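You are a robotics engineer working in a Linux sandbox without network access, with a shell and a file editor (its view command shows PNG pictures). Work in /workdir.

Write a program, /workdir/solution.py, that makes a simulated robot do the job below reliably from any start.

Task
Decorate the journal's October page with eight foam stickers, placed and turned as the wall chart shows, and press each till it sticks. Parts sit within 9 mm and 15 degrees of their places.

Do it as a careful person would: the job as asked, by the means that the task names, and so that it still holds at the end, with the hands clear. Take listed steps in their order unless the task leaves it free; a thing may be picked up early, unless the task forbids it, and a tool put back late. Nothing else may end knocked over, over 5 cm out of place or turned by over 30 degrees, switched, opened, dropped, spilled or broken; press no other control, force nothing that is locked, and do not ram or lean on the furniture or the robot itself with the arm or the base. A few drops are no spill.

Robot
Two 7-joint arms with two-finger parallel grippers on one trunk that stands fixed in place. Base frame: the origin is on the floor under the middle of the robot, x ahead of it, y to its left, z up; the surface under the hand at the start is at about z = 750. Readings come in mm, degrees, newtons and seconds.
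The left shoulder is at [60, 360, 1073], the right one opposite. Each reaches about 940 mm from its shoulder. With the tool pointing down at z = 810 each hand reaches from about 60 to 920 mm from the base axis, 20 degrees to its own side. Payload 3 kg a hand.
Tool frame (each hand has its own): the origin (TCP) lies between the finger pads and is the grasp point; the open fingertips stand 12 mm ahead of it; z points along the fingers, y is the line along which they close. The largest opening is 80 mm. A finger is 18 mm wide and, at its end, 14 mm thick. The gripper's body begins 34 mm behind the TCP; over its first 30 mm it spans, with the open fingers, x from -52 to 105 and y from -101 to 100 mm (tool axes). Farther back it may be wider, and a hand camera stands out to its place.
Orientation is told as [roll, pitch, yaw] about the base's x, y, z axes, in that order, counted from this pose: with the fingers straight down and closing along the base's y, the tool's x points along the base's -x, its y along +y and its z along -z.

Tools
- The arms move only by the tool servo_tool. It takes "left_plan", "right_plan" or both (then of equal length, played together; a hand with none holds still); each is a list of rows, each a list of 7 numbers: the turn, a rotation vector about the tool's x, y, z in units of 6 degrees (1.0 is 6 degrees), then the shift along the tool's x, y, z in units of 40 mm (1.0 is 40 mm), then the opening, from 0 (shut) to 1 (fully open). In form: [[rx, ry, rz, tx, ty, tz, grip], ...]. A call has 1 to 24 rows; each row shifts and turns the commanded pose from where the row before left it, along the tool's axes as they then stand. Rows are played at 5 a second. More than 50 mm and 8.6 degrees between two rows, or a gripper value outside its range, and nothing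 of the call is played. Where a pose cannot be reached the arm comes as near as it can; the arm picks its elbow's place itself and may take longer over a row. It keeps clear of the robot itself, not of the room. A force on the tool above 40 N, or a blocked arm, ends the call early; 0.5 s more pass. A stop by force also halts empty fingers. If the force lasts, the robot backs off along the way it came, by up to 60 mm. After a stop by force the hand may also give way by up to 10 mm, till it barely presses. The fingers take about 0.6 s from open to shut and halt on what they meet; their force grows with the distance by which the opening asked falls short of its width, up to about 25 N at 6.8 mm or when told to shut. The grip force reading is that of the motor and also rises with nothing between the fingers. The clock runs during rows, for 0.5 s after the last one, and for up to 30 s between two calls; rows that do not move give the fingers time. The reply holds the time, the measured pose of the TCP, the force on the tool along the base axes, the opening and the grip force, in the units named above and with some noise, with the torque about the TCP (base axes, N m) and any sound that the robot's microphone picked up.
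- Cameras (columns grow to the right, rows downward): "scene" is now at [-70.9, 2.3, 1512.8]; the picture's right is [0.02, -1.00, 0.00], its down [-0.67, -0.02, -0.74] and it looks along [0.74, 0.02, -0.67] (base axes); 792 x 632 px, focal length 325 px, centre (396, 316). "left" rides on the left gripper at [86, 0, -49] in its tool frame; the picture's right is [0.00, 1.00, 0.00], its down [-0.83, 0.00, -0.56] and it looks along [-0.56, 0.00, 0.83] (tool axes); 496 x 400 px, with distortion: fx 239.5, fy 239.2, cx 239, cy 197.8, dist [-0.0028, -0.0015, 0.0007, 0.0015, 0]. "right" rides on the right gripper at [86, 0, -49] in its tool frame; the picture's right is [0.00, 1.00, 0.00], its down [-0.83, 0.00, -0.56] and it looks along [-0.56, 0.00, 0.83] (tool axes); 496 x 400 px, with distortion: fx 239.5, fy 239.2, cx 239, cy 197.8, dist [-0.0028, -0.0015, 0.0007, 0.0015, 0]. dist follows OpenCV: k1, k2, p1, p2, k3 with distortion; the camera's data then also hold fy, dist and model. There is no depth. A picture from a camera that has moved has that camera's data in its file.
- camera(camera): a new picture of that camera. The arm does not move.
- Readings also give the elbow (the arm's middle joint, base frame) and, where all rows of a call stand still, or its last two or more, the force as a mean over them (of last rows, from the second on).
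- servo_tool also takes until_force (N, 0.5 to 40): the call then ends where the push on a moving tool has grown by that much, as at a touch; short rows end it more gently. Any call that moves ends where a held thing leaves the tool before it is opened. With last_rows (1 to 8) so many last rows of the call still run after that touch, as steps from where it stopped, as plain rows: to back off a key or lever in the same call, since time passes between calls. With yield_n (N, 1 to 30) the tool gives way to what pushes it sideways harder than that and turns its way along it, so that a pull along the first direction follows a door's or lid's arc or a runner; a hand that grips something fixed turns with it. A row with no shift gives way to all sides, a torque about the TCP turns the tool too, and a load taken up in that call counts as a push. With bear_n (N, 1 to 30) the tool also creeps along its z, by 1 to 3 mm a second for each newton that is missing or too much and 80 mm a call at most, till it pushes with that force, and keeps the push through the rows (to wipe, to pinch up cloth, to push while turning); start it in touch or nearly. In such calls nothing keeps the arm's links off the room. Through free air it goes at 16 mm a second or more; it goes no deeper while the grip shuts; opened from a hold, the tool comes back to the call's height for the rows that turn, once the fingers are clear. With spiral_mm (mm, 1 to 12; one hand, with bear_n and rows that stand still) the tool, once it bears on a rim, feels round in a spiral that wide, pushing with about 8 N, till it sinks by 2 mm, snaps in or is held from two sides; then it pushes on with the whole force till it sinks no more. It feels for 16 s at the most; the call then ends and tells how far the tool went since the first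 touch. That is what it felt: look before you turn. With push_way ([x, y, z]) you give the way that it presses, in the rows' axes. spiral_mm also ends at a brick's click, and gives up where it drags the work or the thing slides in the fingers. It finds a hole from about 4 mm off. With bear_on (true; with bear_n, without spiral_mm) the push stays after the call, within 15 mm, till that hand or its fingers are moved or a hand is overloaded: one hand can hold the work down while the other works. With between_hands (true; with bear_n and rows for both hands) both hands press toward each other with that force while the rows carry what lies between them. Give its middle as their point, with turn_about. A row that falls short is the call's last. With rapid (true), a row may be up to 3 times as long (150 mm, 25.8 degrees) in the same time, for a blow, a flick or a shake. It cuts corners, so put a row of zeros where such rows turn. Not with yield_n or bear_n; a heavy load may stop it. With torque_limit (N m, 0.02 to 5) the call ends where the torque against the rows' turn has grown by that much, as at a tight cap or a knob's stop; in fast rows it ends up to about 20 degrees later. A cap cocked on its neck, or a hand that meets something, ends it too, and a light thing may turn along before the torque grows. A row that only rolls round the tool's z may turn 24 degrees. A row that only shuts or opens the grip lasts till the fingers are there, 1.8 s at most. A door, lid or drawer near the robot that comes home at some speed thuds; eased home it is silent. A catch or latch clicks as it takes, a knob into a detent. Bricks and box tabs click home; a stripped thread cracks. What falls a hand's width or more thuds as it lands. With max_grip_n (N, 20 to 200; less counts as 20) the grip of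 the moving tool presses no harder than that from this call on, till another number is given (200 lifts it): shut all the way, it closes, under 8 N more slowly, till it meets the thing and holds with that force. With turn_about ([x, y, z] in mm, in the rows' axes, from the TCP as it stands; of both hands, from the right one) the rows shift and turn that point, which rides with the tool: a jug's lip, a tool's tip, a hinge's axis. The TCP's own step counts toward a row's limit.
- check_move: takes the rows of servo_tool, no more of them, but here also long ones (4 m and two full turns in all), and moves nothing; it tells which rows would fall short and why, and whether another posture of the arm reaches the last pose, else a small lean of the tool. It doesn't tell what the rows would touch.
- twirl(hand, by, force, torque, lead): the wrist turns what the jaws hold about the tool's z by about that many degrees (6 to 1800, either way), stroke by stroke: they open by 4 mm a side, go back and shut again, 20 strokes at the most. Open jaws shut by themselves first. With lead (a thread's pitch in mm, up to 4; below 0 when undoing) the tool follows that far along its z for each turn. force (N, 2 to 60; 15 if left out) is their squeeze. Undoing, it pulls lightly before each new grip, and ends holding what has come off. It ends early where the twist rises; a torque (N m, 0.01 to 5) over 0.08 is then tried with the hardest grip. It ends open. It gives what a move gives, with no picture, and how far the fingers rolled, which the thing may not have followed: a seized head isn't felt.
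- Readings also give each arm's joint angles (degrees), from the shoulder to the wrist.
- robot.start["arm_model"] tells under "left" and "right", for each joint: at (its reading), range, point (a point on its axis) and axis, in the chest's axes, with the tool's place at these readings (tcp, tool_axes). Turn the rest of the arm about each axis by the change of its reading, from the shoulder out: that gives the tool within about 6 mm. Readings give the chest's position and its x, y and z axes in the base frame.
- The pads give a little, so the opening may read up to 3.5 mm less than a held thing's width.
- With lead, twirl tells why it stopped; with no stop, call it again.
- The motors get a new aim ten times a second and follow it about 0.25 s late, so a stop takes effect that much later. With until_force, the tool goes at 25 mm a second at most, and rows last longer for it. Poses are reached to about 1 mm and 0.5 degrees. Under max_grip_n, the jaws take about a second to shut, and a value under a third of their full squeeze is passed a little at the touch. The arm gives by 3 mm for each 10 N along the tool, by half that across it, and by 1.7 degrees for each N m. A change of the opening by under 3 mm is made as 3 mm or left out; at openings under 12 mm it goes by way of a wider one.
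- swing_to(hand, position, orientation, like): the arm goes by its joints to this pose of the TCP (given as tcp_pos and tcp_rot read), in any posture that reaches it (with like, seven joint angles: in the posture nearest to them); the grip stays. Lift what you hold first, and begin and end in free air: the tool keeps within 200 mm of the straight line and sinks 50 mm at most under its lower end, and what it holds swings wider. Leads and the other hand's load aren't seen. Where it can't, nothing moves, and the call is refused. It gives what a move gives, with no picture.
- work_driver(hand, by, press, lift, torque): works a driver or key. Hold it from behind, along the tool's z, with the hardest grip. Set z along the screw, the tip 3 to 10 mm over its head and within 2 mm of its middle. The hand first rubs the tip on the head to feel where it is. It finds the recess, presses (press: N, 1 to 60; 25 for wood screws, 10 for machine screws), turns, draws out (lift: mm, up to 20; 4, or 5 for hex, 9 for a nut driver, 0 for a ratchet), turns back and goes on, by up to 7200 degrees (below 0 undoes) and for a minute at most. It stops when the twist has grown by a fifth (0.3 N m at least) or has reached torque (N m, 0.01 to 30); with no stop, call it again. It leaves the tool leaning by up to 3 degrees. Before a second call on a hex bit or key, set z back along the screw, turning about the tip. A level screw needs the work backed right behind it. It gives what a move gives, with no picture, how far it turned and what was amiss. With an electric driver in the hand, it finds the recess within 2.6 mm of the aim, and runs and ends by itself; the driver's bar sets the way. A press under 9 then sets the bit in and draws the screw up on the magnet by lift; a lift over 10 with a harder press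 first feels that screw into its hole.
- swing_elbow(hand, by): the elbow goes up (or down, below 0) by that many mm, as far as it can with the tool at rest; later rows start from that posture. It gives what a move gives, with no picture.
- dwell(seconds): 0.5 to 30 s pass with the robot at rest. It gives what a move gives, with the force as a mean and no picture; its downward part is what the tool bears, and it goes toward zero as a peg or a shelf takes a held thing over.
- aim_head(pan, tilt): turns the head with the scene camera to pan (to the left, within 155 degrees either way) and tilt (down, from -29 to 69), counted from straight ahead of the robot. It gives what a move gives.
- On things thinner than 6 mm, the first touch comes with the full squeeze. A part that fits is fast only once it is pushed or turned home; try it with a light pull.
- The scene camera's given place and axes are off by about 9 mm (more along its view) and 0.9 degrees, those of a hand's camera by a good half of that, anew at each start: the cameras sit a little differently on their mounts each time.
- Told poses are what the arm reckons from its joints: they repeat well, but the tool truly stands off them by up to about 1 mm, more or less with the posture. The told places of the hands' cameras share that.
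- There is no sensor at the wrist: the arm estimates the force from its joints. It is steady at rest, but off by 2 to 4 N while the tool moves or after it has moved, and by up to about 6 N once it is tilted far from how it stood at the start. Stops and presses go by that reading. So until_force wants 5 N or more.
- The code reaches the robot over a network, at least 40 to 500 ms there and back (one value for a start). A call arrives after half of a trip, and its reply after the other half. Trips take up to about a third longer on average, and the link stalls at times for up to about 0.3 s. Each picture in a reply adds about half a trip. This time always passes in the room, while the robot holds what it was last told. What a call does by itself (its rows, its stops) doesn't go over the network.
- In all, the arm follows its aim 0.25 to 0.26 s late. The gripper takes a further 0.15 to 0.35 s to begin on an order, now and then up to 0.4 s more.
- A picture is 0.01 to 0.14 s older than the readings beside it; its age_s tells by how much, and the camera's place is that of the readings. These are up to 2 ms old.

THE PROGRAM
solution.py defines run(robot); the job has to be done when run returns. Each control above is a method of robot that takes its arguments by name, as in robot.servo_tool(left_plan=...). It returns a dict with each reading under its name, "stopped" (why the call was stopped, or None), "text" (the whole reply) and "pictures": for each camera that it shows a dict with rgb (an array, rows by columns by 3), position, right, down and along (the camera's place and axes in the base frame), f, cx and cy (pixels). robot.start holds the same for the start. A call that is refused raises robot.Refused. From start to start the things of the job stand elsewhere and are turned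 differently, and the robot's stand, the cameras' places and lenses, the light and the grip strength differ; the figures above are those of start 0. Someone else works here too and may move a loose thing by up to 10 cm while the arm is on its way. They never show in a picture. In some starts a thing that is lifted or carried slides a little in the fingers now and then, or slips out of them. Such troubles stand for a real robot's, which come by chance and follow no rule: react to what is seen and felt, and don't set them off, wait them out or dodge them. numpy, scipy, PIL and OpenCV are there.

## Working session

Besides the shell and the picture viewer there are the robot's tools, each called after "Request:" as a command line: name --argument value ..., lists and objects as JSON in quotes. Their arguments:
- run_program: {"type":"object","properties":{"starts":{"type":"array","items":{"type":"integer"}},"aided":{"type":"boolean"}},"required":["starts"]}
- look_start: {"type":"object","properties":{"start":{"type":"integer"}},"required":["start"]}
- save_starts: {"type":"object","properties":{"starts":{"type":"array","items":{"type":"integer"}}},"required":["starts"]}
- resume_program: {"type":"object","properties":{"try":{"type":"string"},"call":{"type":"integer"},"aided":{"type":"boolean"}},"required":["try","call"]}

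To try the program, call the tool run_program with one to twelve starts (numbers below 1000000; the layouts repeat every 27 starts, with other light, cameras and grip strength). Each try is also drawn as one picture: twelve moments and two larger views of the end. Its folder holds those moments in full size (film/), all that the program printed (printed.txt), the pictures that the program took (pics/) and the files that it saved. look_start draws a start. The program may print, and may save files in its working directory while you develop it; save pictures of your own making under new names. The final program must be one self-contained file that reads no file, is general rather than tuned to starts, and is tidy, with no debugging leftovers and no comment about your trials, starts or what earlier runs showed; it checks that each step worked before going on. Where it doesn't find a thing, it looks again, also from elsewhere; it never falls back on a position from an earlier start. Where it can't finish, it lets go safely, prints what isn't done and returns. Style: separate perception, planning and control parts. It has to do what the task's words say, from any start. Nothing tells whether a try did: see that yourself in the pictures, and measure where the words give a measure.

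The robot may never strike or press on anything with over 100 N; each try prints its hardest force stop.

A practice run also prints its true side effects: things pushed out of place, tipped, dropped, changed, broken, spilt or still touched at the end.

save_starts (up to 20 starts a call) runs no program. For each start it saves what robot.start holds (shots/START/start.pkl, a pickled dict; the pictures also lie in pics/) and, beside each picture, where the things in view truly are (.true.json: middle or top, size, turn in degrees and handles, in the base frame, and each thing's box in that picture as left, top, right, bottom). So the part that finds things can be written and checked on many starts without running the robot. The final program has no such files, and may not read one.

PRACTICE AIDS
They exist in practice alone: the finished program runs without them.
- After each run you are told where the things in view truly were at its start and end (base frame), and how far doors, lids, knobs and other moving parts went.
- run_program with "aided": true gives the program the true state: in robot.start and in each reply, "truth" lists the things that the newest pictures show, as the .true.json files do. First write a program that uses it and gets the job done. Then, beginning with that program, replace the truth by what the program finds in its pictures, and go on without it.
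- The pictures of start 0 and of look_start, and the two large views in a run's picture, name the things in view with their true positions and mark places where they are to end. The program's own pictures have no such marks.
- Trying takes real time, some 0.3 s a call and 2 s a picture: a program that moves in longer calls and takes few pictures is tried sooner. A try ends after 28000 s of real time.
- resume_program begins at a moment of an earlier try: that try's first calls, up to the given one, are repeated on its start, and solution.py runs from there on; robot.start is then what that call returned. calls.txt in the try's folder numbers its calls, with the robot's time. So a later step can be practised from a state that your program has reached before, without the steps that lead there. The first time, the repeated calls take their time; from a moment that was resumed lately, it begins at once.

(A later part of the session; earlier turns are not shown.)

```bash
cd /workdir && cat parts/p5* parts/p6*
```

```text
# ---------------------------------------------------------------------------------------------
# Perception: the desk
# ---------------------------------------------------------------------------------------------

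def stereo_points(views):
    """Points of the scene that the first view and its close neighbours agree upon."""
    def detail(view):
        surroundings = cv2.GaussianBlur(view.colour, (0, 0), 4.0)
        return view.colour - surroundings * np.float32([0.5, 0.5, 0.8])

    main, others = views[0], views[1:]
    size = main.rgb.shape[1::-1]
    reference, layers = detail(main), [np.dstack([detail(view), view.free]) for view in others]
    anchors = np.float32(size) * np.float32([[0.2, 0.2], [0.8, 0.2], [0.8, 0.7], [0.2, 0.7]])
    levels = main.eye[2] - 1 / np.linspace(1 / (main.eye[2] - TABLE_Z + 30), 1 / 150.0, 80)
    costs = []
    for z in levels:
        on_level, misfits = at_height(main.on_level(anchors, z), z), []
        for view, layer in zip(others, layers):
            warp = cv2.getPerspectiveTransform(np.float32(view.pixels(on_level)), anchors)
            warped = cv2.warpPerspective(layer, warp, size)
            misfit = np.minimum(np.abs(warped[..., :3] - reference).sum(2), 0.4)
            misfit[warped[..., 3] < 0.99] = 0.4
            misfits.append(cv2.GaussianBlur(misfit, (0, 0), 2))
        costs.append(np.sort(misfits, 0)[:3].mean(0))
    costs = np.array(costs)
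    best = costs.argmin(0)
    elsewhere = np.abs(np.arange(len(levels))[:, None, None] - best) > 3
    sure = costs.min(0) < 0.75 * np.where(elsewhere, costs, np.inf).min(0)
    sure &= (main.free > 0) & (ndimage.median_filter(best, 5) == best)
    rows, columns = np.nonzero(cv2.morphologyEx(np.uint8(sure), cv2.MORPH_OPEN, disc(3)))
    heights = levels[best[rows, columns]]
    return at_height(main.on_level(np.c_[columns, rows], heights[:, None]), heights)


class Obstacles:
    """What stands on the desk, as a field of distances to it."""

    CELL = 4.0
    CORNER = np.array([280.0, -640.0, TABLE_Z])
    SHAPE = (200, 330, 66)

    def __init__(self, points):
        points = points[points[:, 2] > TABLE_Z + 23]
        if len(points):
            points = points[cKDTree(points).query_ball_point(points, 10, return_length=True) >= 25]
        tall = points[:, 2] > TABLE_Z + 75
        levels = TABLE_Z + self.CELL * np.arange(self.SHAPE[2])
        low = cv2.morphologyEx(self.heights_of(points[~tall]), cv2.MORPH_CLOSE, disc(9))
        solid = levels <= low[..., None]
        # A bunch of thin tall things counts as one block, as some of them may not have shown.
        # They fan out from their holder, so the block narrows downward.
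        tops = self.heights_of(points[tall])
        bunches, count = ndimage.label(cv2.dilate(np.uint8(tops > TABLE_Z), disc(9)))
        for bunch in ((bunches == label) & (tops > TABLE_Z) for label in range(1, count + 1)):
            hull = cv2.convexHull(np.int32(np.argwhere(bunch)[:, ::-1]))
            block = cv2.fillConvexPoly(np.zeros(bunch.shape, np.uint8), hull, 1)
            depth = ndimage.distance_transform_edt(block) * self.CELL
            under_top = tops[bunch].max() - levels
            narrowing = np.minimum(2.0 + 0.13 * under_top, 0.25 * depth.max())
            solid |= (under_top >= 0) & (depth[..., None] > narrowing)
        self.highest = levels[solid.any((0, 1))].max()
        self.field = np.float32(ndimage.distance_transform_edt(~solid) - 0.5) * self.CELL

    def heights_of(self, points):
        cells = np.round((points - self.CORNER) / self.CELL).astype(int)[:, :2]
        inside = np.all((cells >= 0) & (cells < self.SHAPE[:2]), 1)
        heights = np.full(self.SHAPE[:2], TABLE_Z, np.float32)
        np.maximum.at(heights, tuple(cells[inside].T), points[inside, 2])
        return heights

    def gap(self, points):
        cells = np.moveaxis((points - self.CORNER) / self.CELL, -1, 0)
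        return ndimage.map_coordinates(self.field, cells, order=1, mode="nearest")


def green_patches(view):
    """Middles of rack-sized green areas on the desk, the largest first."""
    cell = 4.0
    ahead = view.on_level([view.lens[:2, 2]], RACK_FLOOR_Z)[0]
    plane = ahead + grid(np.arange(-300, 300, cell), np.arange(-400, 400, cell))
    points = at_height(plane, RACK_FLOOR_Z)
    seen = view.sample(view.free, points) > 0.99
    redness = view.sample(view.colour, points)[..., 0]
    green = np.uint8(seen & (redness < np.median(redness[seen]) - 0.3))
    labels, count = ndimage.label(cv2.morphologyEx(green, cv2.MORPH_CLOSE, disc(11)))
    patches = sorted((plane[labels == label] for label in range(1, count + 1)), key=len)[::-1]
    return [(patch.min(0) + patch.max(0)) / 2 for patch in patches if len(patch) * cell ** 2 > 5000]


class Rack:
    """The rails, traced from the stickers that lie balanced and evenly spaced on them."""

    def __init__(self, places):
        middles = np.array([place.xy for place in places.values()])
        steps = (middles[:, None] - middles).reshape(-1, 2)
        steps = steps[np.abs(np.linalg.norm(steps, axis=1) - 60.0) < 15.0]
        turn = bearing(heading(4 * bearing(steps)).sum(0)) / 4
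        self.place = Place(*middles.mean(0), RAIL_Z, turn)
        self.homes = {sticker: place.relative_to(self.place) for sticker, place in places.items()}
        outlines = [home.outward(sticker.outline) for sticker, home in self.homes.items()]
        middles = np.array([(outline.min(0) + outline.max(0)) / 2 for outline in outlines])
        self.rails, slots = (np.unique([row[np.abs(row - one) < 20].mean() for one in row])
                             for row in middles.T)
        self.ends = slots[0] - 30.0, slots[-1] + 30.0
        self.other_slots = [slot for slot in grid(self.rails, slots).reshape(-1, 2)
                            if np.linalg.norm(middles - slot, axis=1).min() > 20]

    def follow(self, places):
        """Move the rack so that these stickers, which haven't been touched, lie at their homes."""
        homes = np.array([self.homes[sticker] for sticker in places])
        seen = np.array(list(places.values()))
        rod = np.array([[[10.0, 0.0]], [[-10.0, 0.0]]])
        before, after = ((rows[:, :2] + turned(rod, rows[:, 3])).reshape(-1, 2) @ [1, 1j]
                         for rows in (homes, seen))
        turn = np.angle(np.vdot(before - before.mean(), after - after.mean()), deg=True)
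        self.place = Place(*(seen[:, :2] - turned(homes[:, :2], turn)).mean(0), RAIL_Z, turn)

    def covers(self, point):
        across, along = self.place.inward(point)
        return (self.rails[0] - 25 < across < self.rails[-1] + 25
                and self.ends[0] < along < self.ends[1])

    def beside_rails(self, point, room):
        """The nearest point that is so far from the sides of the rails."""
        across, along = self.place.inward(point)
        rail = self.rails[np.abs(self.rails - across).argmin()]
        aside = np.copysign(max(abs(across - rail), RAIL_WIDTH / 2 + room), across - rail)
        return self.place.outward([rail + aside, along])

    def slopes(self):
        """The planes in which a sticker would lean against a rail."""
        return [Place(*self.place.outward([rail + side * 18.0, np.mean(self.ends)]), RAIL_Z - 5.0,
                      0.0, *turned([0.0, side * 40.0], self.place.turn))
                for rail, side in product(self.rails, (-1, 1))]

    def tops(self):
        """Points on the rails, and on the spare things that may lie in the other slots."""
        bars = grid(np.add.outer(self.rails, np.linspace(-0.5, 0.5, 5) * RAIL_WIDTH).ravel(),
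                    np.arange(*self.ends, 3.0)).reshape(-1, 2)
        ring = 15.0 * heading(np.arange(0.0, 360.0, 10.0))
        return np.concatenate([at_height(self.place.outward(bars), RAIL_Z)] + [
            at_height(self.place.outward(slot + ring), RAIL_Z + THICKNESS)
            for slot in self.other_slots])


# ---------------------------------------------------------------------------------------------
# Planning: what the arms can reach and where they fit
# ---------------------------------------------------------------------------------------------

SHOULDER = {"left": np.array([60.0, 360.0, 1073.0]), "right": np.array([60.0, -360.0, 1073.0])}
PARKED = {"left": np.array([585.0, 570.0, 1030.0, 0.0, 0.0]),
          "right": np.array([585.0, -570.0, 1030.0, 0.0, 0.0])}
PARKED_JOINTS = [-22.0, 5.0, 0.0, 120.0, 0.0, 55.0, -22.0]
MIDDLE_TWIST = {"left": -45.0, "right": 45.0}   # of the last joint's range, from the arm's plane
MOST_TWIST = 152.0
UPPER_ARM, FOREARM, FOREARM_KINK = 326.6, 392.8, 12.1
WRIST_HEIGHT, WRIST_OFFSET = 207.0, 88.0
MOST_STRETCH = 712.0                            # from shoulder to wrist
TILTS = (0.0, 8.0, -8.0, 14.0, -14.0, 20.0, -20.0, 25.0, -25.0, 32.0, 40.0)
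CARRY_Z = RAIL_Z + 34.0


def box_surface(low, high):
    spans = [np.linspace(a, b, int(np.ceil((b - a) / 16.0)) + 1) for a, b in zip(low, high)]
    points = np.array(list(product(*spans)))
    return points[np.any((points == low) | (points == high), 1)]


# The hand's surface in tool axes: body, side box, camera and its stalk, flange, button housing.
HAND_POINTS = np.concatenate([
    box_surface((-23, -102, -108), (23, 102, -34)),
    box_surface((-52, -16, -80), (-28, 16, -45)),
    box_surface((74, -22, -84), (106, 22, -52)),
    box_surface((28, -5, -92), (76, 5, -78)),
    *(at_height(45.0 * heading(np.arange(0.0, 360.0, 20.0)), z) for z in (-105, -125, -145, -165)),
    box_surface((-36, -90, -160), (36, -45, -110)),
])
# The fingers with what they may hold; without their tips, which may pass closer over things.
FINGER_POINTS = box_surface((-22, -54, -34), (22, 54, -4))


def subdivided(waypoints, most_mm, most_degrees):
    """Poses along straight legs between waypoints, the first left out."""
    poses = []
    for start, end in zip(waypoints, waypoints[1:]):
        count = max(np.linalg.norm((end - start)[:3]) / most_mm,
                    np.linalg.norm((end - start)[3:]) / most_degrees, 1)
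        poses.extend(np.linspace(start, end, int(np.ceil(count)) + 1)[1:])
    return np.array(poses)


def twist_of(hand, poses):
    return poses[..., 3] - bearing(poses[..., :2] - SHOULDER[hand][:2]) - MIDDLE_TWIST[hand]


def within_twist(hand, poses):
    """The same poses, with whole turns added to their yaw as the last joint needs them."""
    twist = twist_of(hand, poses)
    return poses + (wrapped(twist) - twist)[..., None] * [0, 0, 0, 1, 0]


def posture(hand, poses):
    """With the elbow up: the wrist's place, the forearm's direction, and the wrist's bend."""
    pointing = tool_axes(poses)[..., 2]
    above = poses[:, :3] - WRIST_HEIGHT * pointing
    forearm = level = unit((above - SHOULDER[hand]) * [1, 1, 0])
    for _ in range(3):
        ahead = forearm + 0.5 * level
        ahead = unit(ahead - np.sum(ahead * pointing, 1, keepdims=True) * pointing)
        wrist = above - WRIST_OFFSET * ahead
        span = wrist - SHOULDER[hand]
        stretch = np.linalg.norm(span, axis=1)
        cosine = (FOREARM ** 2 + stretch ** 2 - UPPER_ARM ** 2) / (2 * FOREARM * stretch)
        dip = (np.arccos(np.clip(cosine, -1, 1)) - np.arcsin(span[:, 2] / stretch)
               + np.radians(FOREARM_KINK))
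        level = unit(span * [1, 1, 0])
        forearm = level * np.cos(dip)[:, None] - np.outer(np.sin(dip), [0, 0, 1])
    return wrist, forearm, np.degrees(np.arcsin(np.sum(forearm * ahead, 1)))


def reach_costs(hand, poses):
    """0 for poses that are comfortably reached, infinite for those that aren't reached."""
    wrist, _, bend = posture(hand, poses)
    stretch = np.linalg.norm(wrist - SHOULDER[hand], axis=1)
    twist = np.abs(twist_of(hand, poses))
    excesses = [stretch - MOST_STRETCH + 22, 15 - bend, twist - MOST_TWIST + 15]
    cost = np.sum((np.maximum(excesses, 0) / 15) ** 2, 0)
    reached = (stretch < MOST_STRETCH) & (stretch > 300) & (bend > -12) & (twist < MOST_TWIST)
    other_hand = PARKED[hand][:2] * [1, -1]
    reached &= np.linalg.norm(poses[:, :2] - other_hand, axis=1) > 300
    return np.where(reached, cost, np.inf)


def clearances(hand, poses, obstacles, points=HAND_POINTS):
    """Least distance of hand, wrist and forearm from what stands on the desk."""
    axes = tool_axes(poses)
    surface = poses[:, None, :3] + points @ axes.transpose(0, 2, 1)
    wrist, forearm, _ = posture(hand, poses)
    balls = [(poses[:, :3] - WRIST_HEIGHT * axes[..., 2], 52), (wrist, 62),
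             (wrist - 90 * forearm, 70), (wrist - 180 * forearm, 75)]
    return np.min([obstacles.gap(surface).min(1)]
                  + [obstacles.gap(middle) - radius for middle, radius in balls], 0)


def pose_costs(hand, poses, obstacles, points=HAND_POINTS):
    cost = reach_costs(hand, poses)
    reached = np.isfinite(cost)
    gap = clearances(hand, poses[reached], obstacles, points)
    cost[reached] += np.where(gap > 2, (np.maximum(18 - gap, 0) / 8) ** 3, np.inf)
    return cost


def room_below(poses, obstacles):
    """How far the TCP is from standing over anything taller than the rack."""
    return obstacles.gap(at_height(poses[:, :2], RAIL_Z + 25.0))


def level_route(hand, start, goal, obstacles, floor, margin, berth):
    """Waypoints up to a height, around what stands in the way, and down; or None.

    The hand keeps a margin from all things, and what it holds a berth from being over tall
    ones, unless the ends of the route are closer than that themselves.
    """
    points = np.r_[HAND_POINTS, FINGER_POINTS]
    first, last = ends = np.array([raised(end, max(floor - end[2], 0.0)) for end in (start, goal)])
    margin = min(margin, *clearances(hand, ends, obstacles, points) - 1.5)
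    berth = min(berth, *room_below(ends, obstacles) - 1.5)

    def passable(one, other):
        poses = subdivided([one, other], 15.0, 6.0)
        return (np.isfinite(reach_costs(hand, poses)[:-1]).all()
                and room_below(poses, obstacles).min() >= berth
                and clearances(hand, poses, obstacles, points).min() >= margin)

    if passable(first, last):
        return [first, last, goal]
    rings = (radius * heading(np.arange(0.0, 360.0, 45.0)) for radius in (60, 130, 210, 300))
    shifts = np.pad(np.r_[[[0.0, 0.0]], *rings], ((0, 0), (0, 3)))
    exits = [pose for pose in first + shifts if passable(first, pose)]
    entries = [pose for pose in last + shifts if passable(pose, last)]
    routes = [[first, one, other, last, goal] for one, other in product(exits, entries)]
    routes.sort(key=lambda route: np.linalg.norm(np.diff(route, axis=0)[:, :3], axis=1).sum())
    return next((route for route in routes if passable(route[1], route[2])), None)


def plan_route(hand, start, goal, obstacles, carrying):
    """Waypoints from one pose to another, as low as the things on the desk allow."""
    berth, over_all = 12.0 if carrying else -np.inf, obstacles.highest + 45.0
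    for limits in ((CARRY_Z, 25.0, berth), (CARRY_Z, 14.0, berth), (CARRY_Z + 40, 14.0, berth),
                   (over_all - 50, 14.0, berth), (over_all, 14.0, berth),
                   (over_all, 14.0, -np.inf)):
        route = level_route(hand, start, goal, obstacles, *limits)
        if route:
            return route
    raise OutOfReach(f"the {hand} arm has no free way")


def aimed_poses(target, distance, yaws, tilts):
    """Poses whose camera has the target at this distance, in the part that no finger hides."""
    poses = np.pad(grid(yaws, tilts).reshape(-1, 2), ((0, 0), (3, 0)))
    slant = np.radians(CAMERA_SLANT - 9.0 - poses[:, 4])
    sight = np.c_[heading(poses[:, 3]) * np.sin(slant)[:, None], -np.cos(slant)]
    poses[:, :3] = target - distance * sight - tool_axes(poses) @ CAMERA_AT
    return poses


def plan_view(hand, target, distance, obstacles, like, steadiness=0.3):
    """Cost and pose of a steep, clear view of a point, turned not far from a given pose."""
    yaws = like[3] + np.arange(-180.0, 180.0, 15.0)
    tilts = np.r_[like[4], np.arange(-15.0, 31.0, 10.0)]
    farther = np.array([1.0, 1.2, 1.45])
    poses = np.concatenate([aimed_poses(target, distance * by, yaws, tilts) for by in farther])
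    poses = within_twist(hand, poses)
    cost = pose_costs(hand, poses, obstacles, np.r_[HAND_POINTS, FINGER_POINTS])
    cost += np.repeat(4.0 * (farther - 1), len(poses) // len(farther))
    cost += ((CAMERA_SLANT - 9.0 - poses[:, 4]) / 30) ** 2
    cost += steadiness * np.abs(poses[:, 3:] - like[3:]) @ [1 / 60, 1 / 20]
    eyes = poses[:, :3] + tool_axes(poses) @ CAMERA_AT
    sight_lines = target + np.linspace(0.25, 0.95, 12)[:, None, None] * (eyes - target)
    cost += 3.0 * np.clip(1.0 - obstacles.gap(sight_lines).min(0) / 15.0, 0.0, 1.0)
    cost[poses[:, 2] < target[2] + 50] = np.inf
    return cost.min(), poses[cost.argmin()]


# ---------------------------------------------------------------------------------------------
# Planning: how the fingers meet a sticker
# ---------------------------------------------------------------------------------------------

PICK_PLAY = 4.5      # between a finger that comes down and the sticker beside it
RELEASE_PLAY = 2.0   # the same when the finger leaves
SQUASH = 6.0         # the most by which the opening asked falls short of a sticker's width
DEPTHS = (0.0, 2.5, 5.0)
LIFTS = (0.0, THICKNESS + 1.0)    # of fingertips that let go: on the page, or over neighbours
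PAD_SWELL = 1.5      # by which a pad stands out behind its tip, where deep grips hold
TOPPLING_TILT = 85.0
TOPPLING_Z = TABLE_Z + 55.0       # as low as the gripper's body then allows

# A contact: the TCP's place and the hand's yaw in the sticker's axes, the hand's tilt, how deep
# the fingers go under the sticker, the span that they must clear, and the sticker's width
# between the pads.
CONTACT = np.dtype([(name, float) for name in
                    ("x", "y", "yaw", "tilt", "depth", "span", "width", "cost")])


def tip_span(tilt, height):
    """From where to where a finger reaches ahead of the TCP, up to a height over its tip."""
    angle = np.radians(np.maximum(np.abs(tilt), 1e-3))
    edge = FINGER_HALF_WIDTH * np.cos(angle) - TIP_REACH * np.sin(angle)
    near = edge - np.minimum(height / np.tan(angle), 2 * FINGER_HALF_WIDTH * np.cos(angle))
    far = edge + height * np.tan(angle)
    return np.where(tilt >= 0, [near, far], [-far, -near])


def tilt_cost(tilt):
    return (tilt / (22.0 if tilt > 0 else 16.0)) ** 2


def flanks(outline, yaw):
    """Functions for how far a sticker reaches to the left and to the right of a hand's heading."""
    ahead, left = turned(outline, -yaw).T
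    order = np.roll(np.arange(len(ahead)), -ahead.argmin())
    split = ahead[order].argmax()
    sides = sorted((order[:split + 1], order[:split - 1:-1]), key=lambda side: -left[side].mean())
    return [lambda at, side=side, sign=sign: np.interp(at, ahead[side], sign * left[side])
            for side, sign in zip(sides, (1, -1))]


@lru_cache(maxsize=None)
def grip_contacts(side):
    """Edge grips all round a sticker; the cheaper, the less it can turn or be squeezed out."""
    contacts, middles = [], np.arange(-6.0, 6.1, 1.5)[:, None]
    for yaw in np.arange(0.0, 360.0, 6.0):
        left, right = flanks(side.outline, yaw)
        swivelled = [flanks(side.outline, yaw + by) for by in (-10, -5, 5, 10)]
        for tilt, depth in product(TILTS, DEPTHS):
            pad = np.linspace(*tip_span(tilt, depth + 2.5), 13)
            tcp = middles - pad.mean()
            stations, bearing_at, slopes, reaches, lengths = tcp + pad, [], [], [], []
            for flank in (left, right):
                reach = flank(stations)
                dent = np.maximum(reach - reach.max(1, keepdims=True) + 2.0, 0)
                share = dent / dent.sum(1, keepdims=True)
                bearing_at.append(np.sum(share * stations, 1))
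                slopes.append(np.sum(share * (flank(stations + 1) - flank(stations - 1)) / 2, 1))
                reaches.append(reach.max(1))
                lengths.append(dent.mean(1) / 2.0 * np.ptp(pad))
            width = reaches[0] + reaches[1]
            skew = (bearing_at[0] - bearing_at[1]) / width
            slide = np.maximum(np.abs(slopes[0] + skew), np.abs(slopes[1] - skew))
            cost = ((slide / 0.2) ** 2 + (np.mean(bearing_at, 0) / 7) ** 2
                    + 1.0 - np.max(lengths, 0) / 24 - np.min(lengths, 0) / 36)
            narrowest = np.min([one(stations).max(1) + other(stations).max(1)
                                for one, other in swivelled], 0)
            cost += 1.85 * np.maximum(width - narrowest, 0)
            best = cost.argmin()
            aside = (reaches[0][best] - reaches[1][best]) / 2
            swept = tcp[best] + np.linspace(*tip_span(tilt, depth + 4.5) + [-1.5, 1.5], 13)
            span = 2 * max(left(swept).max() - aside, right(swept).max() + aside)
            span += 2 * PAD_SWELL * (depth > 0)
            contacts.append((*turned([tcp[best, 0], aside], yaw), yaw, tilt, depth, span,
                             width[best], cost[best] + tilt_cost(tilt) - 0.25 * depth))
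    return np.rec.array(contacts, CONTACT)


def press_contacts():
    """Ways to set the shut fingertips on a sticker's middle, or close to it."""
    ways = product(np.arange(0.0, 360.0, 6.0), TILTS, (0.0, -3.0, 3.0, -6.0, 6.0))
    return np.rec.array([(*turned([aside - tip_span(tilt, 0.5).mean(), 0.0], yaw), yaw, tilt,
                          0, 0, 0, tilt_cost(tilt) + (aside / 4.0) ** 2)
                         for yaw, tilt, aside in ways], CONTACT)


def contact_poses(hand, contacts, place):
    """Poses of these contacts, with the fingertips level with the sticker's underside."""
    xy = place.outward(np.stack([contacts.x, contacts.y], -1))
    z = place.z - THICKNESS + tip_depth(contacts.tilt)
    poses = np.stack([xy[..., 0], xy[..., 1], z, place.turn + contacts.yaw, contacts.tilt], -1)
    return within_twist(hand, poses)


def finger_costs(contacts, poses, clutter, play):
    """Cost of bringing the fingertips close to low things, given as points on their tops."""
    tips = poses[:, 2:3] - tip_depth(poses[:, 4:])
    near = np.linalg.norm(clutter[:, :2] - poses[:, :2].mean(0), axis=1) < 70
    clutter = clutter[near & (clutter[:, 2] > tips.min() + 1.0)]
    ahead, left = np.moveaxis(turned(clutter[:, :2] - poses[:, None, :2], -poses[:, 3:4]), -1, 0)
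    over_tips = clutter[:, 2] - tips
    back, front = tip_span(poses[:, 4:], np.maximum(over_tips, 0.0) + 0.5)
    inner = (contacts.width[:, None] - SQUASH) / 2
    outer = contacts.span[:, None] / 2 + play + FINGER_THICKNESS
    gaps = np.max([back - ahead, ahead - front, inner - np.abs(left), np.abs(left) - outer], 0)
    gap = np.where(over_tips > 1.0, gaps, np.inf).min(1, initial=10.0)
    return np.where(gap > 0.5, (np.maximum(5.0 - gap, 0) / 2) ** 2, 40.0 - 5.0 * gap)


class Surroundings(NamedTuple):
    obstacles: Obstacles
    clutter: np.ndarray     # points on the tops of the low things that the fingers must keep off


def on_rail(place):
    return abs(place.z - RAIL_Z - THICKNESS) < 0.01


def picking_costs(hand, grips, place, around):
    """Only on a rail can the fingers reach under a sticker, which gives the surer hold.

    A leaning sticker is taken where both its edges are equally high.
    """
    poses = contact_poses(hand, grips, place)
    poses[:, 2] -= grips.depth
    cost = pose_costs(hand, poses, around.obstacles)
    fits = np.isfinite(cost)
    if fits.any():
        cost[fits] += finger_costs(grips[fits], poses[fits], around.clutter, PICK_PLAY)
    cost += (heading(poses[:, 3]) @ [place.lean_x, place.lean_y] / 10.0) ** 2
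    if on_rail(place):
        return cost + 1.5 * (grips.depth == 0)
    return np.where(grips.depth == 0, cost, np.inf)


def release_costs(grips, poses, around):
    """For each of the lifts: the cost of letting go there, with the fall that follows."""
    return np.array([finger_costs(grips, raised(poses, lift), around.clutter, RELEASE_PLAY)
                     + lift * (lift + 2 * grips.depth) / 30.0 for lift in LIFTS])


def laying_costs(hand, grips, place, around):
    poses = contact_poses(hand, grips, place)
    cost = pose_costs(hand, poses, around.obstacles)
    fits = np.isfinite(cost)
    if fits.any():
        cost[fits] += release_costs(grips[fits], poses[fits], around).min(0)
    return cost


def toppling_costs(grips):
    """A sticker gets past upright only in a hand that took it with its camera lowered."""
    return np.where(grips.tilt <= -20.0, 0.5 * (grips.tilt + 25.0), np.inf)


def plan_toppling(hand, spots, obstacles):
    """A pose over one of the spots with the fingers nearly level, across the arm's plane."""
    poses = np.array([[*spot, TOPPLING_Z, bearing(spot - SHOULDER[hand][:2]) + way, TOPPLING_TILT]
                      for spot, way in product(spots, (-90.0, 90.0))])
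    cost = pose_costs(hand, within_twist(hand, poses), obstacles) + 0.01 * np.arange(len(poses))
    if not np.isfinite(cost.min()):
        raise Failure("there is no room to turn it over")
    return within_twist(hand, poses[cost.argmin()])


class Choice(NamedTuple):
    cost: float
    hand: str
    contact: np.record


def cheapest(costs, contacts):
    """The best of the contacts, given their costs for each hand."""
    return min((Choice(cost.min(), hand, contacts[cost.argmin()]) for hand, cost in costs.items()),
               key=lambda choice: choice.cost)


RELAY_COST = 1.2


def plan_transfer(grips, at_source, at_end, rests, around, most_cost):
    """The grip for a sticker's next move, from each hand's costs at its source and at its end.

    Where no grip suits both, the sticker is first laid on one of the resting places; that place
    is returned too, else None.
    """
    def leg(known, other_costs, rest, keep):
        choices = []
        for hand in HANDS:
            best = np.argsort(known[hand])[:keep]
            cost = known[hand][best] + other_costs(hand, grips[best], rest, around)
            choices.append(cheapest({hand: cost}, grips[best]))
        return min(choices, key=lambda choice: choice.cost)

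    firsts = {hand: grips.cost + at_source[hand] for hand in HANDS}
    seconds = {hand: np.where(grips.depth, np.inf, grips.cost + at_end[hand]) for hand in HANDS}
    direct = cheapest({hand: firsts[hand] + at_end[hand] for hand in HANDS}, grips)
    total, best = direct.cost, (direct, None)
    least = RELAY_COST + sum(min(map(np.min, costs.values())) for costs in (firsts, seconds))
    for rest in rests:
        if total <= least + 0.3:
            break
        first = leg(firsts, laying_costs, rest, 40)
        cost = RELAY_COST + first.cost + leg(seconds, picking_costs, rest, 30).cost
        if cost < total:
            total, best = cost, (first, rest)
    if total >= most_cost:
        raise Impasse("no grip on it is within reach and clear of other things")
    return best
```

```bash
cd /workdir && cat parts/p7*; sed -n 1,330p parts/p8*
```

```text
# ---------------------------------------------------------------------------------------------
# Control
# ---------------------------------------------------------------------------------------------

ROWS_PER_CALL = 24
ROW_MM, ROW_DEGREES = 40.0, 6.0         # the units of a row
UPRIGHT = np.diag([-1.0, 1.0, -1.0])    # tool axes at zero roll, pitch and yaw
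DOWN = np.array([0.0, 0.0, -1.0])
LEAST_GRIP_STEP = 3.2
GENTLEST_GRIP = 20.0
FOAM_SQUEEZE = (1.8, 12.0)              # least and most that a well gripped sticker answers with
MOST_STIFFNESS = 3.2                    # N per mm, of the arm on foam


class Arm:
    """One arm with its gripper and camera."""

    def __init__(self, robot, hand):
        self.robot, self.hand = robot, hand
        self.mount = np.zeros(4)
        self.biases = [np.zeros(3)]     # of the TCP's readings, against the camera's told places
        self.touches = []               # how far above their reckoned heights surfaces were met
        self.trail = []                 # the poses at which the last moves ended
        self.pose = np.zeros(5)
        self.note(robot.start)
        self.asked_opening = min(self.opening, FULL_OPENING)

    def note(self, reply):
        def reading(name):
            return reply[f"{self.hand}_{name}"]

        turn = Rotation.from_euler("xyz", reading("tcp_rot"), degrees=True)
        self.axes = turn.as_matrix() @ UPRIGHT
        yaw = self.pose[3] + wrapped(bearing(self.axes[:2, 1]) - 90.0 - self.pose[3])
        tilt = np.degrees(np.arctan2(self.axes[2, 0], -self.axes[2, 2]))
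        self.tcp_reading = np.array(reading("tcp_pos"))
        self.pose = np.r_[self.tcp_reading - np.median(self.biases[-5:], 0), yaw, tilt]
        self.joints = np.array(reading("joint angles"))
        self.opening, self.squeeze = reading("grip_width"), reading("grasp_force")
        self.force = np.array(reply.get(f"{self.hand}_mean force", reading("wrist_force")))

    def play(self, steps, **options):
        """Play rows of [turn, shift] with the opening asked; returns why they stopped, or None."""
        for first in range(0, len(steps), ROWS_PER_CALL):
            rows = [[*map(float, step), self.asked_opening / FULL_OPENING]
                    for step in steps[first:first + ROWS_PER_CALL]]
            try:
                reply = self.robot.servo_tool(**{f"{self.hand}_plan": rows}, **options)
            except self.robot.Refused as refusal:
                raise Failure(f"the {self.hand} arm refused a move: {refusal}") from refusal
            self.note(reply)
            self.trail.append(self.pose)
            if reply["stopped"]:
                return reply["stopped"]
        return None

    def steps_through(self, poses):
        points = np.r_[[self.pose[:3]], poses[:, :3]]
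        axes = np.r_[[self.axes], tool_axes(poses)]
        back = axes[:-1].transpose(0, 2, 1)
        turns = Rotation.from_matrix(back @ axes[1:]).as_rotvec(degrees=True)
        shifts = (back @ np.diff(points, axis=0)[..., None])[..., 0]
        return np.c_[turns / ROW_DEGREES, shifts / ROW_MM]

    def follow(self, waypoints, pace=40.0):
        """Go through poses in free air, at so many mm a row, and come to rest at the last."""
        ahead = subdivided([self.pose, *waypoints], pace, 7.0)
        goal, carrying, false_alarms = ahead[-1:], self.holding, 0
        while len(ahead):
            leg = ahead[:ROWS_PER_CALL - 2]
            stop = self.play(np.r_[self.steps_through(leg), np.zeros((2, 6))])
            if not stop:
                ahead = ahead[len(leg):]
                continue
            # Foam that gives in the grip may lose touch with a pad for a moment.
            false_alarms += 1
            if "left the tool" not in stop or self.holding != carrying or false_alarms > 5:
                raise Failure(f"the {self.hand} arm was stopped: {stop}")
            nearest = np.linalg.norm((leg - self.pose) * [1, 1, 1, 5, 5], axis=1).argmin()
            ahead = np.r_[subdivided([self.pose, leg[nearest]], pace, 7.0), ahead[nearest + 1:]]
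        if 1.2 < np.linalg.norm(self.pose - goal) < 8.0:
            self.play(np.r_[self.steps_through(goal), np.zeros((2, 6))])
        if np.linalg.norm(self.pose - goal) > 3.0:
            raise OutOfReach(f"the {self.hand} arm falls short of a pose")

    @property
    def wound_up(self):
        """Whether the upper arm has rolled over, which leaves its joints little room."""
        return abs(self.joints[2]) > 100.0

    def swing_home(self):
        """From near the parked pose, go to it in the posture that leaves the joints most room."""
        try:
            self.note(self.robot.swing_to(
                hand=self.hand, position=PARKED[self.hand][:3].tolist(),
                orientation=[0.0, 0.0, 0.0], like=PARKED_JOINTS))
        except self.robot.Refused as refusal:
            raise OutOfReach(f"the {self.hand} arm refused to swing: {refusal}") from refusal

    def shift(self, by, pace, rest=2, **options):
        """Shift the arm's aim, also against a load; returns why it stopped, or None."""
        count = max(1, int(np.ceil(np.linalg.norm(by) / pace)))
        step = np.r_[np.zeros(3), self.axes.T @ by / count / ROW_MM]
        return self.play(np.r_[[step] * count, np.zeros((rest, 6))], **options)

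    def set_opening(self, opening):
        """Move the fingers, and wait till they and the foam between them have settled."""
        opening = float(np.clip(opening, 0.0, FULL_OPENING))
        if opening == self.asked_opening:
            return
        self.asked_opening = opening
        for _ in range(5):
            stop = self.play(np.zeros((7, 6)), max_grip_n=GENTLEST_GRIP)
            if not stop and (self.opening < 10.0 or self.squeeze < FOAM_SQUEEZE[1]):
                break

    @property
    def holding(self):
        return self.squeeze > 0.9 and self.opening > 10.0

    def grip(self, width, squash):
        """Close on foam of about this width; returns whether it feels like that."""
        self.set_opening(width - squash)
        if self.squeeze < FOAM_SQUEEZE[0]:
            self.set_opening(self.asked_opening - LEAST_GRIP_STEP)
        elif self.squeeze > FOAM_SQUEEZE[1]:    # the fingers overshot and stay there
            self.set_opening(self.asked_opening + LEAST_GRIP_STEP)
        return self.holding and self.squeeze < FOAM_SQUEEZE[1]

    def feel_down(self, pose, above, beyond=0.0):
        """Lower the hand from so far above a pose to so far beyond it; returns if it touched."""
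        self.follow([raised(pose, above + 8.0), raised(pose, above)], pace=12.0)
        for _ in range(3):
            way = DOWN * (self.pose[2] - pose[2] + beyond)
            if not self.shift(way, 1.0, rest=0, until_force=6.0):
                return False
            if self.pose[2] < pose[2] + self.touch_height + 1.0:
                break
        return True

    @property
    def touch_height(self):
        """How far above a surface's reckoned height the fingertips meet it."""
        return float(np.median(self.touches)) if self.touches else 1.0

    def set_down(self, pose, above=4.0):
        """Bring the fingertips onto the surface that a pose has them on, or else to the pose."""
        if not self.feel_down(pose, above, 4.5):
            self.follow([raised(pose, self.touch_height + 0.5)], pace=2.0)
        elif abs(self.pose[2] - pose[2]) < 2.5:
            self.touches.append(self.pose[2] - pose[2])

    def press_down(self, top, force, seconds):
        """Press straight down at a pose that just touches; returns the force that was kept up."""
        self.follow([raised(top, 12.0)])
        self.follow([raised(top, 2.5)], pace=4.0)
        unloaded, start = self.force[2], self.pose[2]
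        step, depth = 2.5, 0.0
        while step > 0.3 and depth < 16.0:
            if self.shift(DOWN * step, 0.8):
                raise Failure("the press was stopped")
            depth += step
            step = min(force - (self.force[2] - unloaded), 0.7 * force) / MOST_STIFFNESS
        if self.play(np.zeros((round(5 * seconds), 6))):
            raise Failure("the press was stopped")
        kept = self.force[2] - unloaded
        self.shift(-DOWN * depth, 0.8, rest=0)
        self.follow([np.r_[self.pose[:2], start + 15.0, self.pose[3:]]], pace=8.0)
        return kept

    def look(self):
        picture = self.robot.camera(camera=self.hand)["pictures"][self.hand]
        view = View(picture, self.opening, self.mount)
        self.biases.append(self.tcp_reading - view.tcp)
        self.pose[:3] = view.tcp
        return view


# ---------------------------------------------------------------------------------------------
# The job
# ---------------------------------------------------------------------------------------------

HOVER = 35.0                  # height over a sticker of the last look before touching it
CLOSE_ENOUGH = (4.0, 6.0)     # offset and turn at which a sticker is left where it lies
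GOOD_ENOUGH = (6.0, 10.0)     # the same, once it has been moved several times
TOLERANCE = (9.0, 15.0)
PRESS_FORCE, PRESS_SECONDS = 9.0, 2.0
LEAST_LEAN = 12.0             # a sticker that seems to lean less is handled as a level one
CLEAR_COST = 25.0             # a dearer move would bring the fingers onto something
MOVES_IN_A_ROW, MOST_MOVES, MOST_VAIN_HUNTS = 5, 14, 3    # for each sticker
ROUNDS = 4


def within(offset, limits):
    return offset[0] <= limits[0] and offset[1] <= limits[1]


class Desk:
    """What is known of the things on the desk."""

    def __init__(self, obstacles, page):
        self.obstacles, self.page = obstacles, page
        self.places = {}     # of the stickers, where they were last seen or let go
        self.rack = None

    def on_page(self, place, margin=0.0):
        over = np.all(np.abs(self.page.inward(place.xy)) < PAGE_SIZE / 2 + margin)
        return over and place.z < RAIL_Z

    def page_moved_to(self, page):
        for sticker, place in self.places.items():
            if self.on_page(place):
                self.places[sticker] = page.carrying(place.relative_to(self.page))
        self.page = page

    def rack_moved(self, seen):
        """Follow the rack after some of the untouched stickers on it, and those after the rack."""
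        self.rack.follow(seen)
        for sticker, home in self.rack.homes.items():
            self.places[sticker] = seen.get(sticker, self.rack.place.carrying(home))

    def settled(self, sticker, place):
        """A roughly measured place, corrected by what the sticker must be resting on."""
        if place.lean < LEAST_LEAN:
            place = Place(*place[:4])
        grounds = [TABLE_Z, PAGE_Z if self.on_page(place, 20.0) else RACK_FLOOR_Z, RAIL_Z]
        error = min(sticker.lowest_at(place) - np.array(grounds), key=abs)
        return place._replace(z=place.z - error) if abs(error) < 3.3 + 0.1 * place.lean else place

    def gripping_place(self, sticker):
        """Where the fingers go for a sticker: for a leaning one, well down toward its foot."""
        place = self.places[sticker]
        if not place.lean:
            return place
        xy = self.rack.beside_rails(place.xy, 14.0) if self.rack.covers(place.xy) else place.xy
        normal = place.tipping[:, 2]
        face_z = place.z - normal[:2] @ (xy - place.xy) / normal[2]
        return Place(*xy, max(sticker.lowest_at(place) + THICKNESS, face_z - 8.0), *place[3:])

    def around(self, handled):
        """What is in the way when a sticker is handled."""
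        spine = PAGE_SIZE[1] / 2
        facing_page = grid(np.arange(-105.0, 106.0, 3.0), np.arange(spine + 1, spine + 40, 4.0))
        this_page = grid(np.linspace(-0.5, 0.5, 53), np.linspace(-0.5, 0.5, 35)) * PAGE_SIZE
        points = [self.rack.tops(),
                  at_height(self.page.outward(this_page.reshape(-1, 2)), self.page.z),
                  at_height(self.page.outward(facing_page.reshape(-1, 2)), self.page.z + 8.0)]
        for sticker, place in self.places.items():
            if sticker is not handled:
                rings = np.r_[sticker.outline[::3], 0.5 * sticker.outline[::12]]
                points.append(place.on_face(turned(rings, place.turn)))
        return Surroundings(self.obstacles, np.concatenate(points))

    def raised_things(self, handled):
        clutter = self.around(handled).clutter
        return clutter[np.abs(clutter[:, 2] - self.page.z) > 1.0, :2]

    def goal_is_free(self, sticker):
        room = np.float32(self.page.carrying(sticker.goal).outward(sticker.face.outline))
        return not any(cv2.intersectConvexConvex(room, np.float32(place.outward(other.outline)))[0]
                       for other, place in self.places.items() if other is not sticker)

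    def bare_spots(self, sticker):
        """Points of the table before the journal where no other sticker lies."""
        spots = self.page.outward(grid([-PAGE_SIZE[0] / 2 - 70.0], [0.0, -60.0, 60.0])[0])
        return spots[cKDTree(self.raised_things(sticker)).query(spots)[0] > 50.0]

    def resting_places(self, sticker, lettering):
        """Free places on the page where a sticker can be laid to be gripped anew."""
        spots = grid(np.arange(-80.0, 81.0, 8.0), np.arange(-44.0, 45.0, 8.0)).reshape(-1, 2)
        taken = np.r_[self.page.inward(self.raised_things(sticker)), lettering.points[::20]]
        room = cKDTree(taken).query(spots)[0] - np.linalg.norm(sticker.outline, axis=1).max()
        room = np.minimum(room, 8.0) - 0.01 * np.linalg.norm(spots - [-50, -20], axis=1)
        chosen = []
        for spot in spots[np.argsort(-room)[:np.sum(room > -2.0)]]:
            if all(np.linalg.norm(spot - other) > 35 for other in chosen):
                chosen.append(spot)
        return [self.page.carrying(Place(*spot, THICKNESS, turn))
                for spot in chosen[:4] for turn in (0, 30, -30, 60, -60, 90, -90, 135, -135, 180)]


def places_to_look(middle):
    """A point, then points around it, the nearest first."""
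    offsets = grid(*[170.0 * np.arange(-3, 4)] * 2).reshape(-1, 2)
    points = middle + offsets[np.argsort(np.linalg.norm(offsets, axis=1), kind="stable")]
    return [point for point in points if 380 < point[0] < 950 and abs(point[1]) < 500]


class Job:
    def __init__(self, robot):
        self.arms = {hand: Arm(robot, hand) for hand in HANDS}
        self.working = None
        self.desk = self.lettering = None
        self.stickers = []
        self.penalties = defaultdict(float)    # sticker's side -> added costs of its grips
        self.lost = set()      # stickers whose place and height must be found anew
        self.ways = {}         # sticker -> points that it was carried over, the last first
        self.moves, self.vain_hunts = Counter(), Counter()
        self.placed, self.pressed = set(), set()
        self.troubles = {}

    # --- moving ---

    def go(self, arm, pose, pace=40.0):
        arm.follow(plan_route(arm.hand, arm.pose, pose, self.desk.obstacles, arm.holding), pace)

    def travel(self, hand, pose):
        """Take an empty hand to a pose, with the other one out of the way."""
        arm = self.arms[hand]
        if self.working != hand or arm.wound_up:
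            self.park()
        self.working = hand
        try:
            self.go(arm, pose)
        except OutOfReach:
            self.park()
            self.working = hand
            self.go(arm, pose)
        return arm

    def park(self):
        """Take the working hand aside, and unwind its arm there."""
        arm = self.arms.get(self.working)
        if arm is None:
            return
        try:
            self.go(arm, PARKED[arm.hand])
        except OutOfReach:
            if np.linalg.norm(arm.pose[:3] - PARKED[arm.hand][:3]) > 100.0:
                raise
        if arm.wound_up or np.linalg.norm(arm.pose - PARKED[arm.hand]) > 5.0:
            arm.swing_home()
        self.working = None

    def with_change_of_arm(self, hand, cost):
        return cost + (0.0 if hand == self.working else 0.7)

    def overview(self, point, z, distance):
        """A steep view of a point of the desk by the better placed arm; None if out of reach."""
        plans = {hand: plan_view(hand, np.r_[point, z], distance, self.desk.obstacles, arm.pose)
                 for hand, arm in self.arms.items()}
        hand = min(HANDS, key=lambda hand: self.with_change_of_arm(hand, plans[hand][0]))
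        cost, pose = plans[hand]
        if not np.isfinite(cost):
            return None
        self.arms[hand].set_opening(FULL_OPENING)
        try:
            return self.travel(hand, pose).look()
        except OutOfReach:
            return None

    # --- getting ready ---

    def face_wall(self, arm):
        """Yield views of the wall ahead from several places."""
        side = np.sign(SHOULDER[arm.hand][1])
        for x, y, z in ((680, 250, 1100), (680, 80, 1100), (640, 420, 1100), (600, 200, 1220),
                        (660, 330, 1040), (620, 130, 1040), (600, 500, 1160)):
            arm.follow([np.array([x, side * y, z, 0.0, CAMERA_SLANT - 90.0])])
            yield arm.look()

    def calibrate(self, arm):
        """Measure how the camera sits, from views that show each pad against the bare wall."""
        arm.set_opening(FULL_OPENING)
        marks = {}
        for view in self.face_wall(arm):
            marks = {side: pad_marks(view, side) or marks.get(side) for side in (-1, 1)}
            mount = measure_mount(view, marks) if all(marks.values()) else None
            if mount is not None:
                arm.mount = mount
                return
        raise Failure(f"the {arm.hand} camera doesn't show the finger pads")

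    def study_chart(self, arm):
        """Find the chart, judge its distance from two views, and read it from close by."""
        for far in self.face_wall(arm):
            far_corners = find_chart_frame(far)
            if far_corners is None:
                continue
            closer = 70.0 * unit(far.rays(far_corners).mean(0))
            arm.follow([raised(arm.pose + np.r_[closer, 0, 0], 20.0)])
            near = arm.look()
            near_corners = find_chart_frame(near)
            if near_corners is None:
                continue
            frame = triangulate([far, near], [far_corners, near_corners])
            distance = max(np.ptp(frame[:, 2]) * near.lens[1, 1] / 250.0, 220.0)
            for farther, aside in ((1.0, 0.0), (1.1, 50.0), (1.25, -50.0)):
                eye = frame.mean(0) + [-farther * distance, aside, 0.23 * farther * distance]
                pose = np.r_[eye - arm.axes @ CAMERA_AT, arm.pose[3:]]
                if np.isfinite(reach_costs(arm.hand, pose[None])[0]):
                    arm.follow([pose])
                    view = arm.look()
                    corners = find_chart_frame(view)
                    chart = None if corners is None else read_chart(view, corners)
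                    if chart:
                        return chart
        return None

    def scan(self, arm, point):
        """A view of the desk around a point from well above, and the stereo points in it."""
        middle = aimed_poses(np.r_[point, TABLE_Z], 390.0, [0.0], [10.0])[0]
        views = []
        for step in ((0, 0), (0, 40), (-40, 0), (0, -40), (40, 0)):
            arm.follow([middle + np.r_[step, 0, 0, 0]])
            views.append(arm.look())
        return views[0], stereo_points(views)

    def prepare(self):
        for arm in self.arms.values():
            arm.follow([raised(arm.pose, max(1050.0 - arm.pose[2], 0.0)), PARKED[arm.hand]])
        chart, scans = None, []
        for hand, point in (("left", (640, 180)), ("right", (700, -120))):
            arm = self.arms[hand]
            self.calibrate(arm)
            chart = chart or self.study_chart(arm)
            scans.append(self.scan(arm, point))
            arm.follow([PARKED[hand]])
        if not chart:
            raise Failure("the wall chart couldn't be read")
        self.stickers, self.lettering = chart
        views, points = zip(*scans)
        ahead = views[0].on_level([views[0].lens[:2, 2]], PAGE_Z)[0]
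        self.desk = Desk(Obstacles(np.concatenate(points)), Place(*ahead, PAGE_Z, 0.0))
        if not self.note_page(views[0], reach=220.0):
            self.see_page()
        self.find_rack(views[::-1])

    def stickers_around(self, point):
        """The places of the stickers that lie at the rails' height around a point."""
        places = {}
        for distance in (240.0, 290.0, 200.0):
            view = self.overview(point, RAIL_Z, distance)
            for sticker in self.stickers if view else ():
                seen = sticker.pattern.search(view, Place(*point, RAIL_Z + THICKNESS, 0.0), 140)
                if seen and seen.score > sticker.pattern.sure_score:
                    places[sticker] = seen.place
            if len(places) in (0, STICKER_COUNT):
                break
            point = np.mean([place.xy for place in places.values()], 0)
        return places

    def find_rack(self, views):
        """Note where the stickers lie on the first green thing that carries most of them."""
        middle = np.mean([view.eye[:2] for view in views], 0)
        others = (self.overview(point, RAIL_Z, 330.0) for point in places_to_look(middle))
        for view in filter(None, chain(views, others)):
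            for patch in green_patches(view):
                places = self.stickers_around(patch)
                if len(places) > STICKER_COUNT // 2:
                    self.desk.rack = Rack(places)
                    self.lost = set(self.stickers) - set(places)
                    self.desk.places = places | dict.fromkeys(self.lost, self.desk.rack.place)
                    return
        raise Failure("the rack with the stickers wasn't found")

    # --- looking ---

    def note_page(self, view, reach=130.0):
        page = self.desk.page
        seen = (self.lettering.search(view, page, 15, 8) if reach < 200 else None) \
            or self.lettering.search(view, page, reach, 45)
        if seen:
            self.desk.page_moved_to(seen.place)
        return bool(seen)

    def see_page(self):
        """Measure the page's place; returns a view of the whole page."""
        for point in places_to_look(self.desk.page.xy):
            view = self.overview(point, PAGE_Z, 240.0)
            if view and self.note_page(view):
                if np.linalg.norm(self.desk.page.xy - point) < 25:
                    return view
                return self.see_page()
        raise Failure("the October page wasn't found")

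    def note_rack(self, view, rack):
        """Look for the untouched stickers on a rack at this place, and follow it if they show."""
        homes = self.desk.rack.homes
        found = {sticker: sticker.pattern.search(view, rack.carrying(home), 20, 30)
                 for sticker, home in homes.items()}
        seen = {sticker: sighting.place for sticker, sighting in found.items() if sighting}
        if len(seen) > len(homes) / 2:
            self.desk.rack_moved(seen)

    def locate(self, sticker):
        """Measure a sticker's place, and that of the page or rack that it lies on."""
        desk = self.desk
        if desk.on_page(desk.places[sticker], margin=10.0):
            view = self.see_page()
        else:
            view = self.overview(desk.places[sticker].xy, desk.places[sticker].z, 220.0)
            if view:
                self.note_rack(view, desk.rack.place)
        seen = None
        if view and sticker not in self.lost:
            seen = sticker.pattern.search(view, desk.places[sticker], 10, 30)
        if seen:
            desk.places[sticker] = seen.place
        else:
            self.find_again(sticker)
        return desk.places[sticker]

    def find_again(self, sticker):
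        """Find a lost sticker; if it moved along with the rack, follow the rack too."""
        desk = self.desk
```

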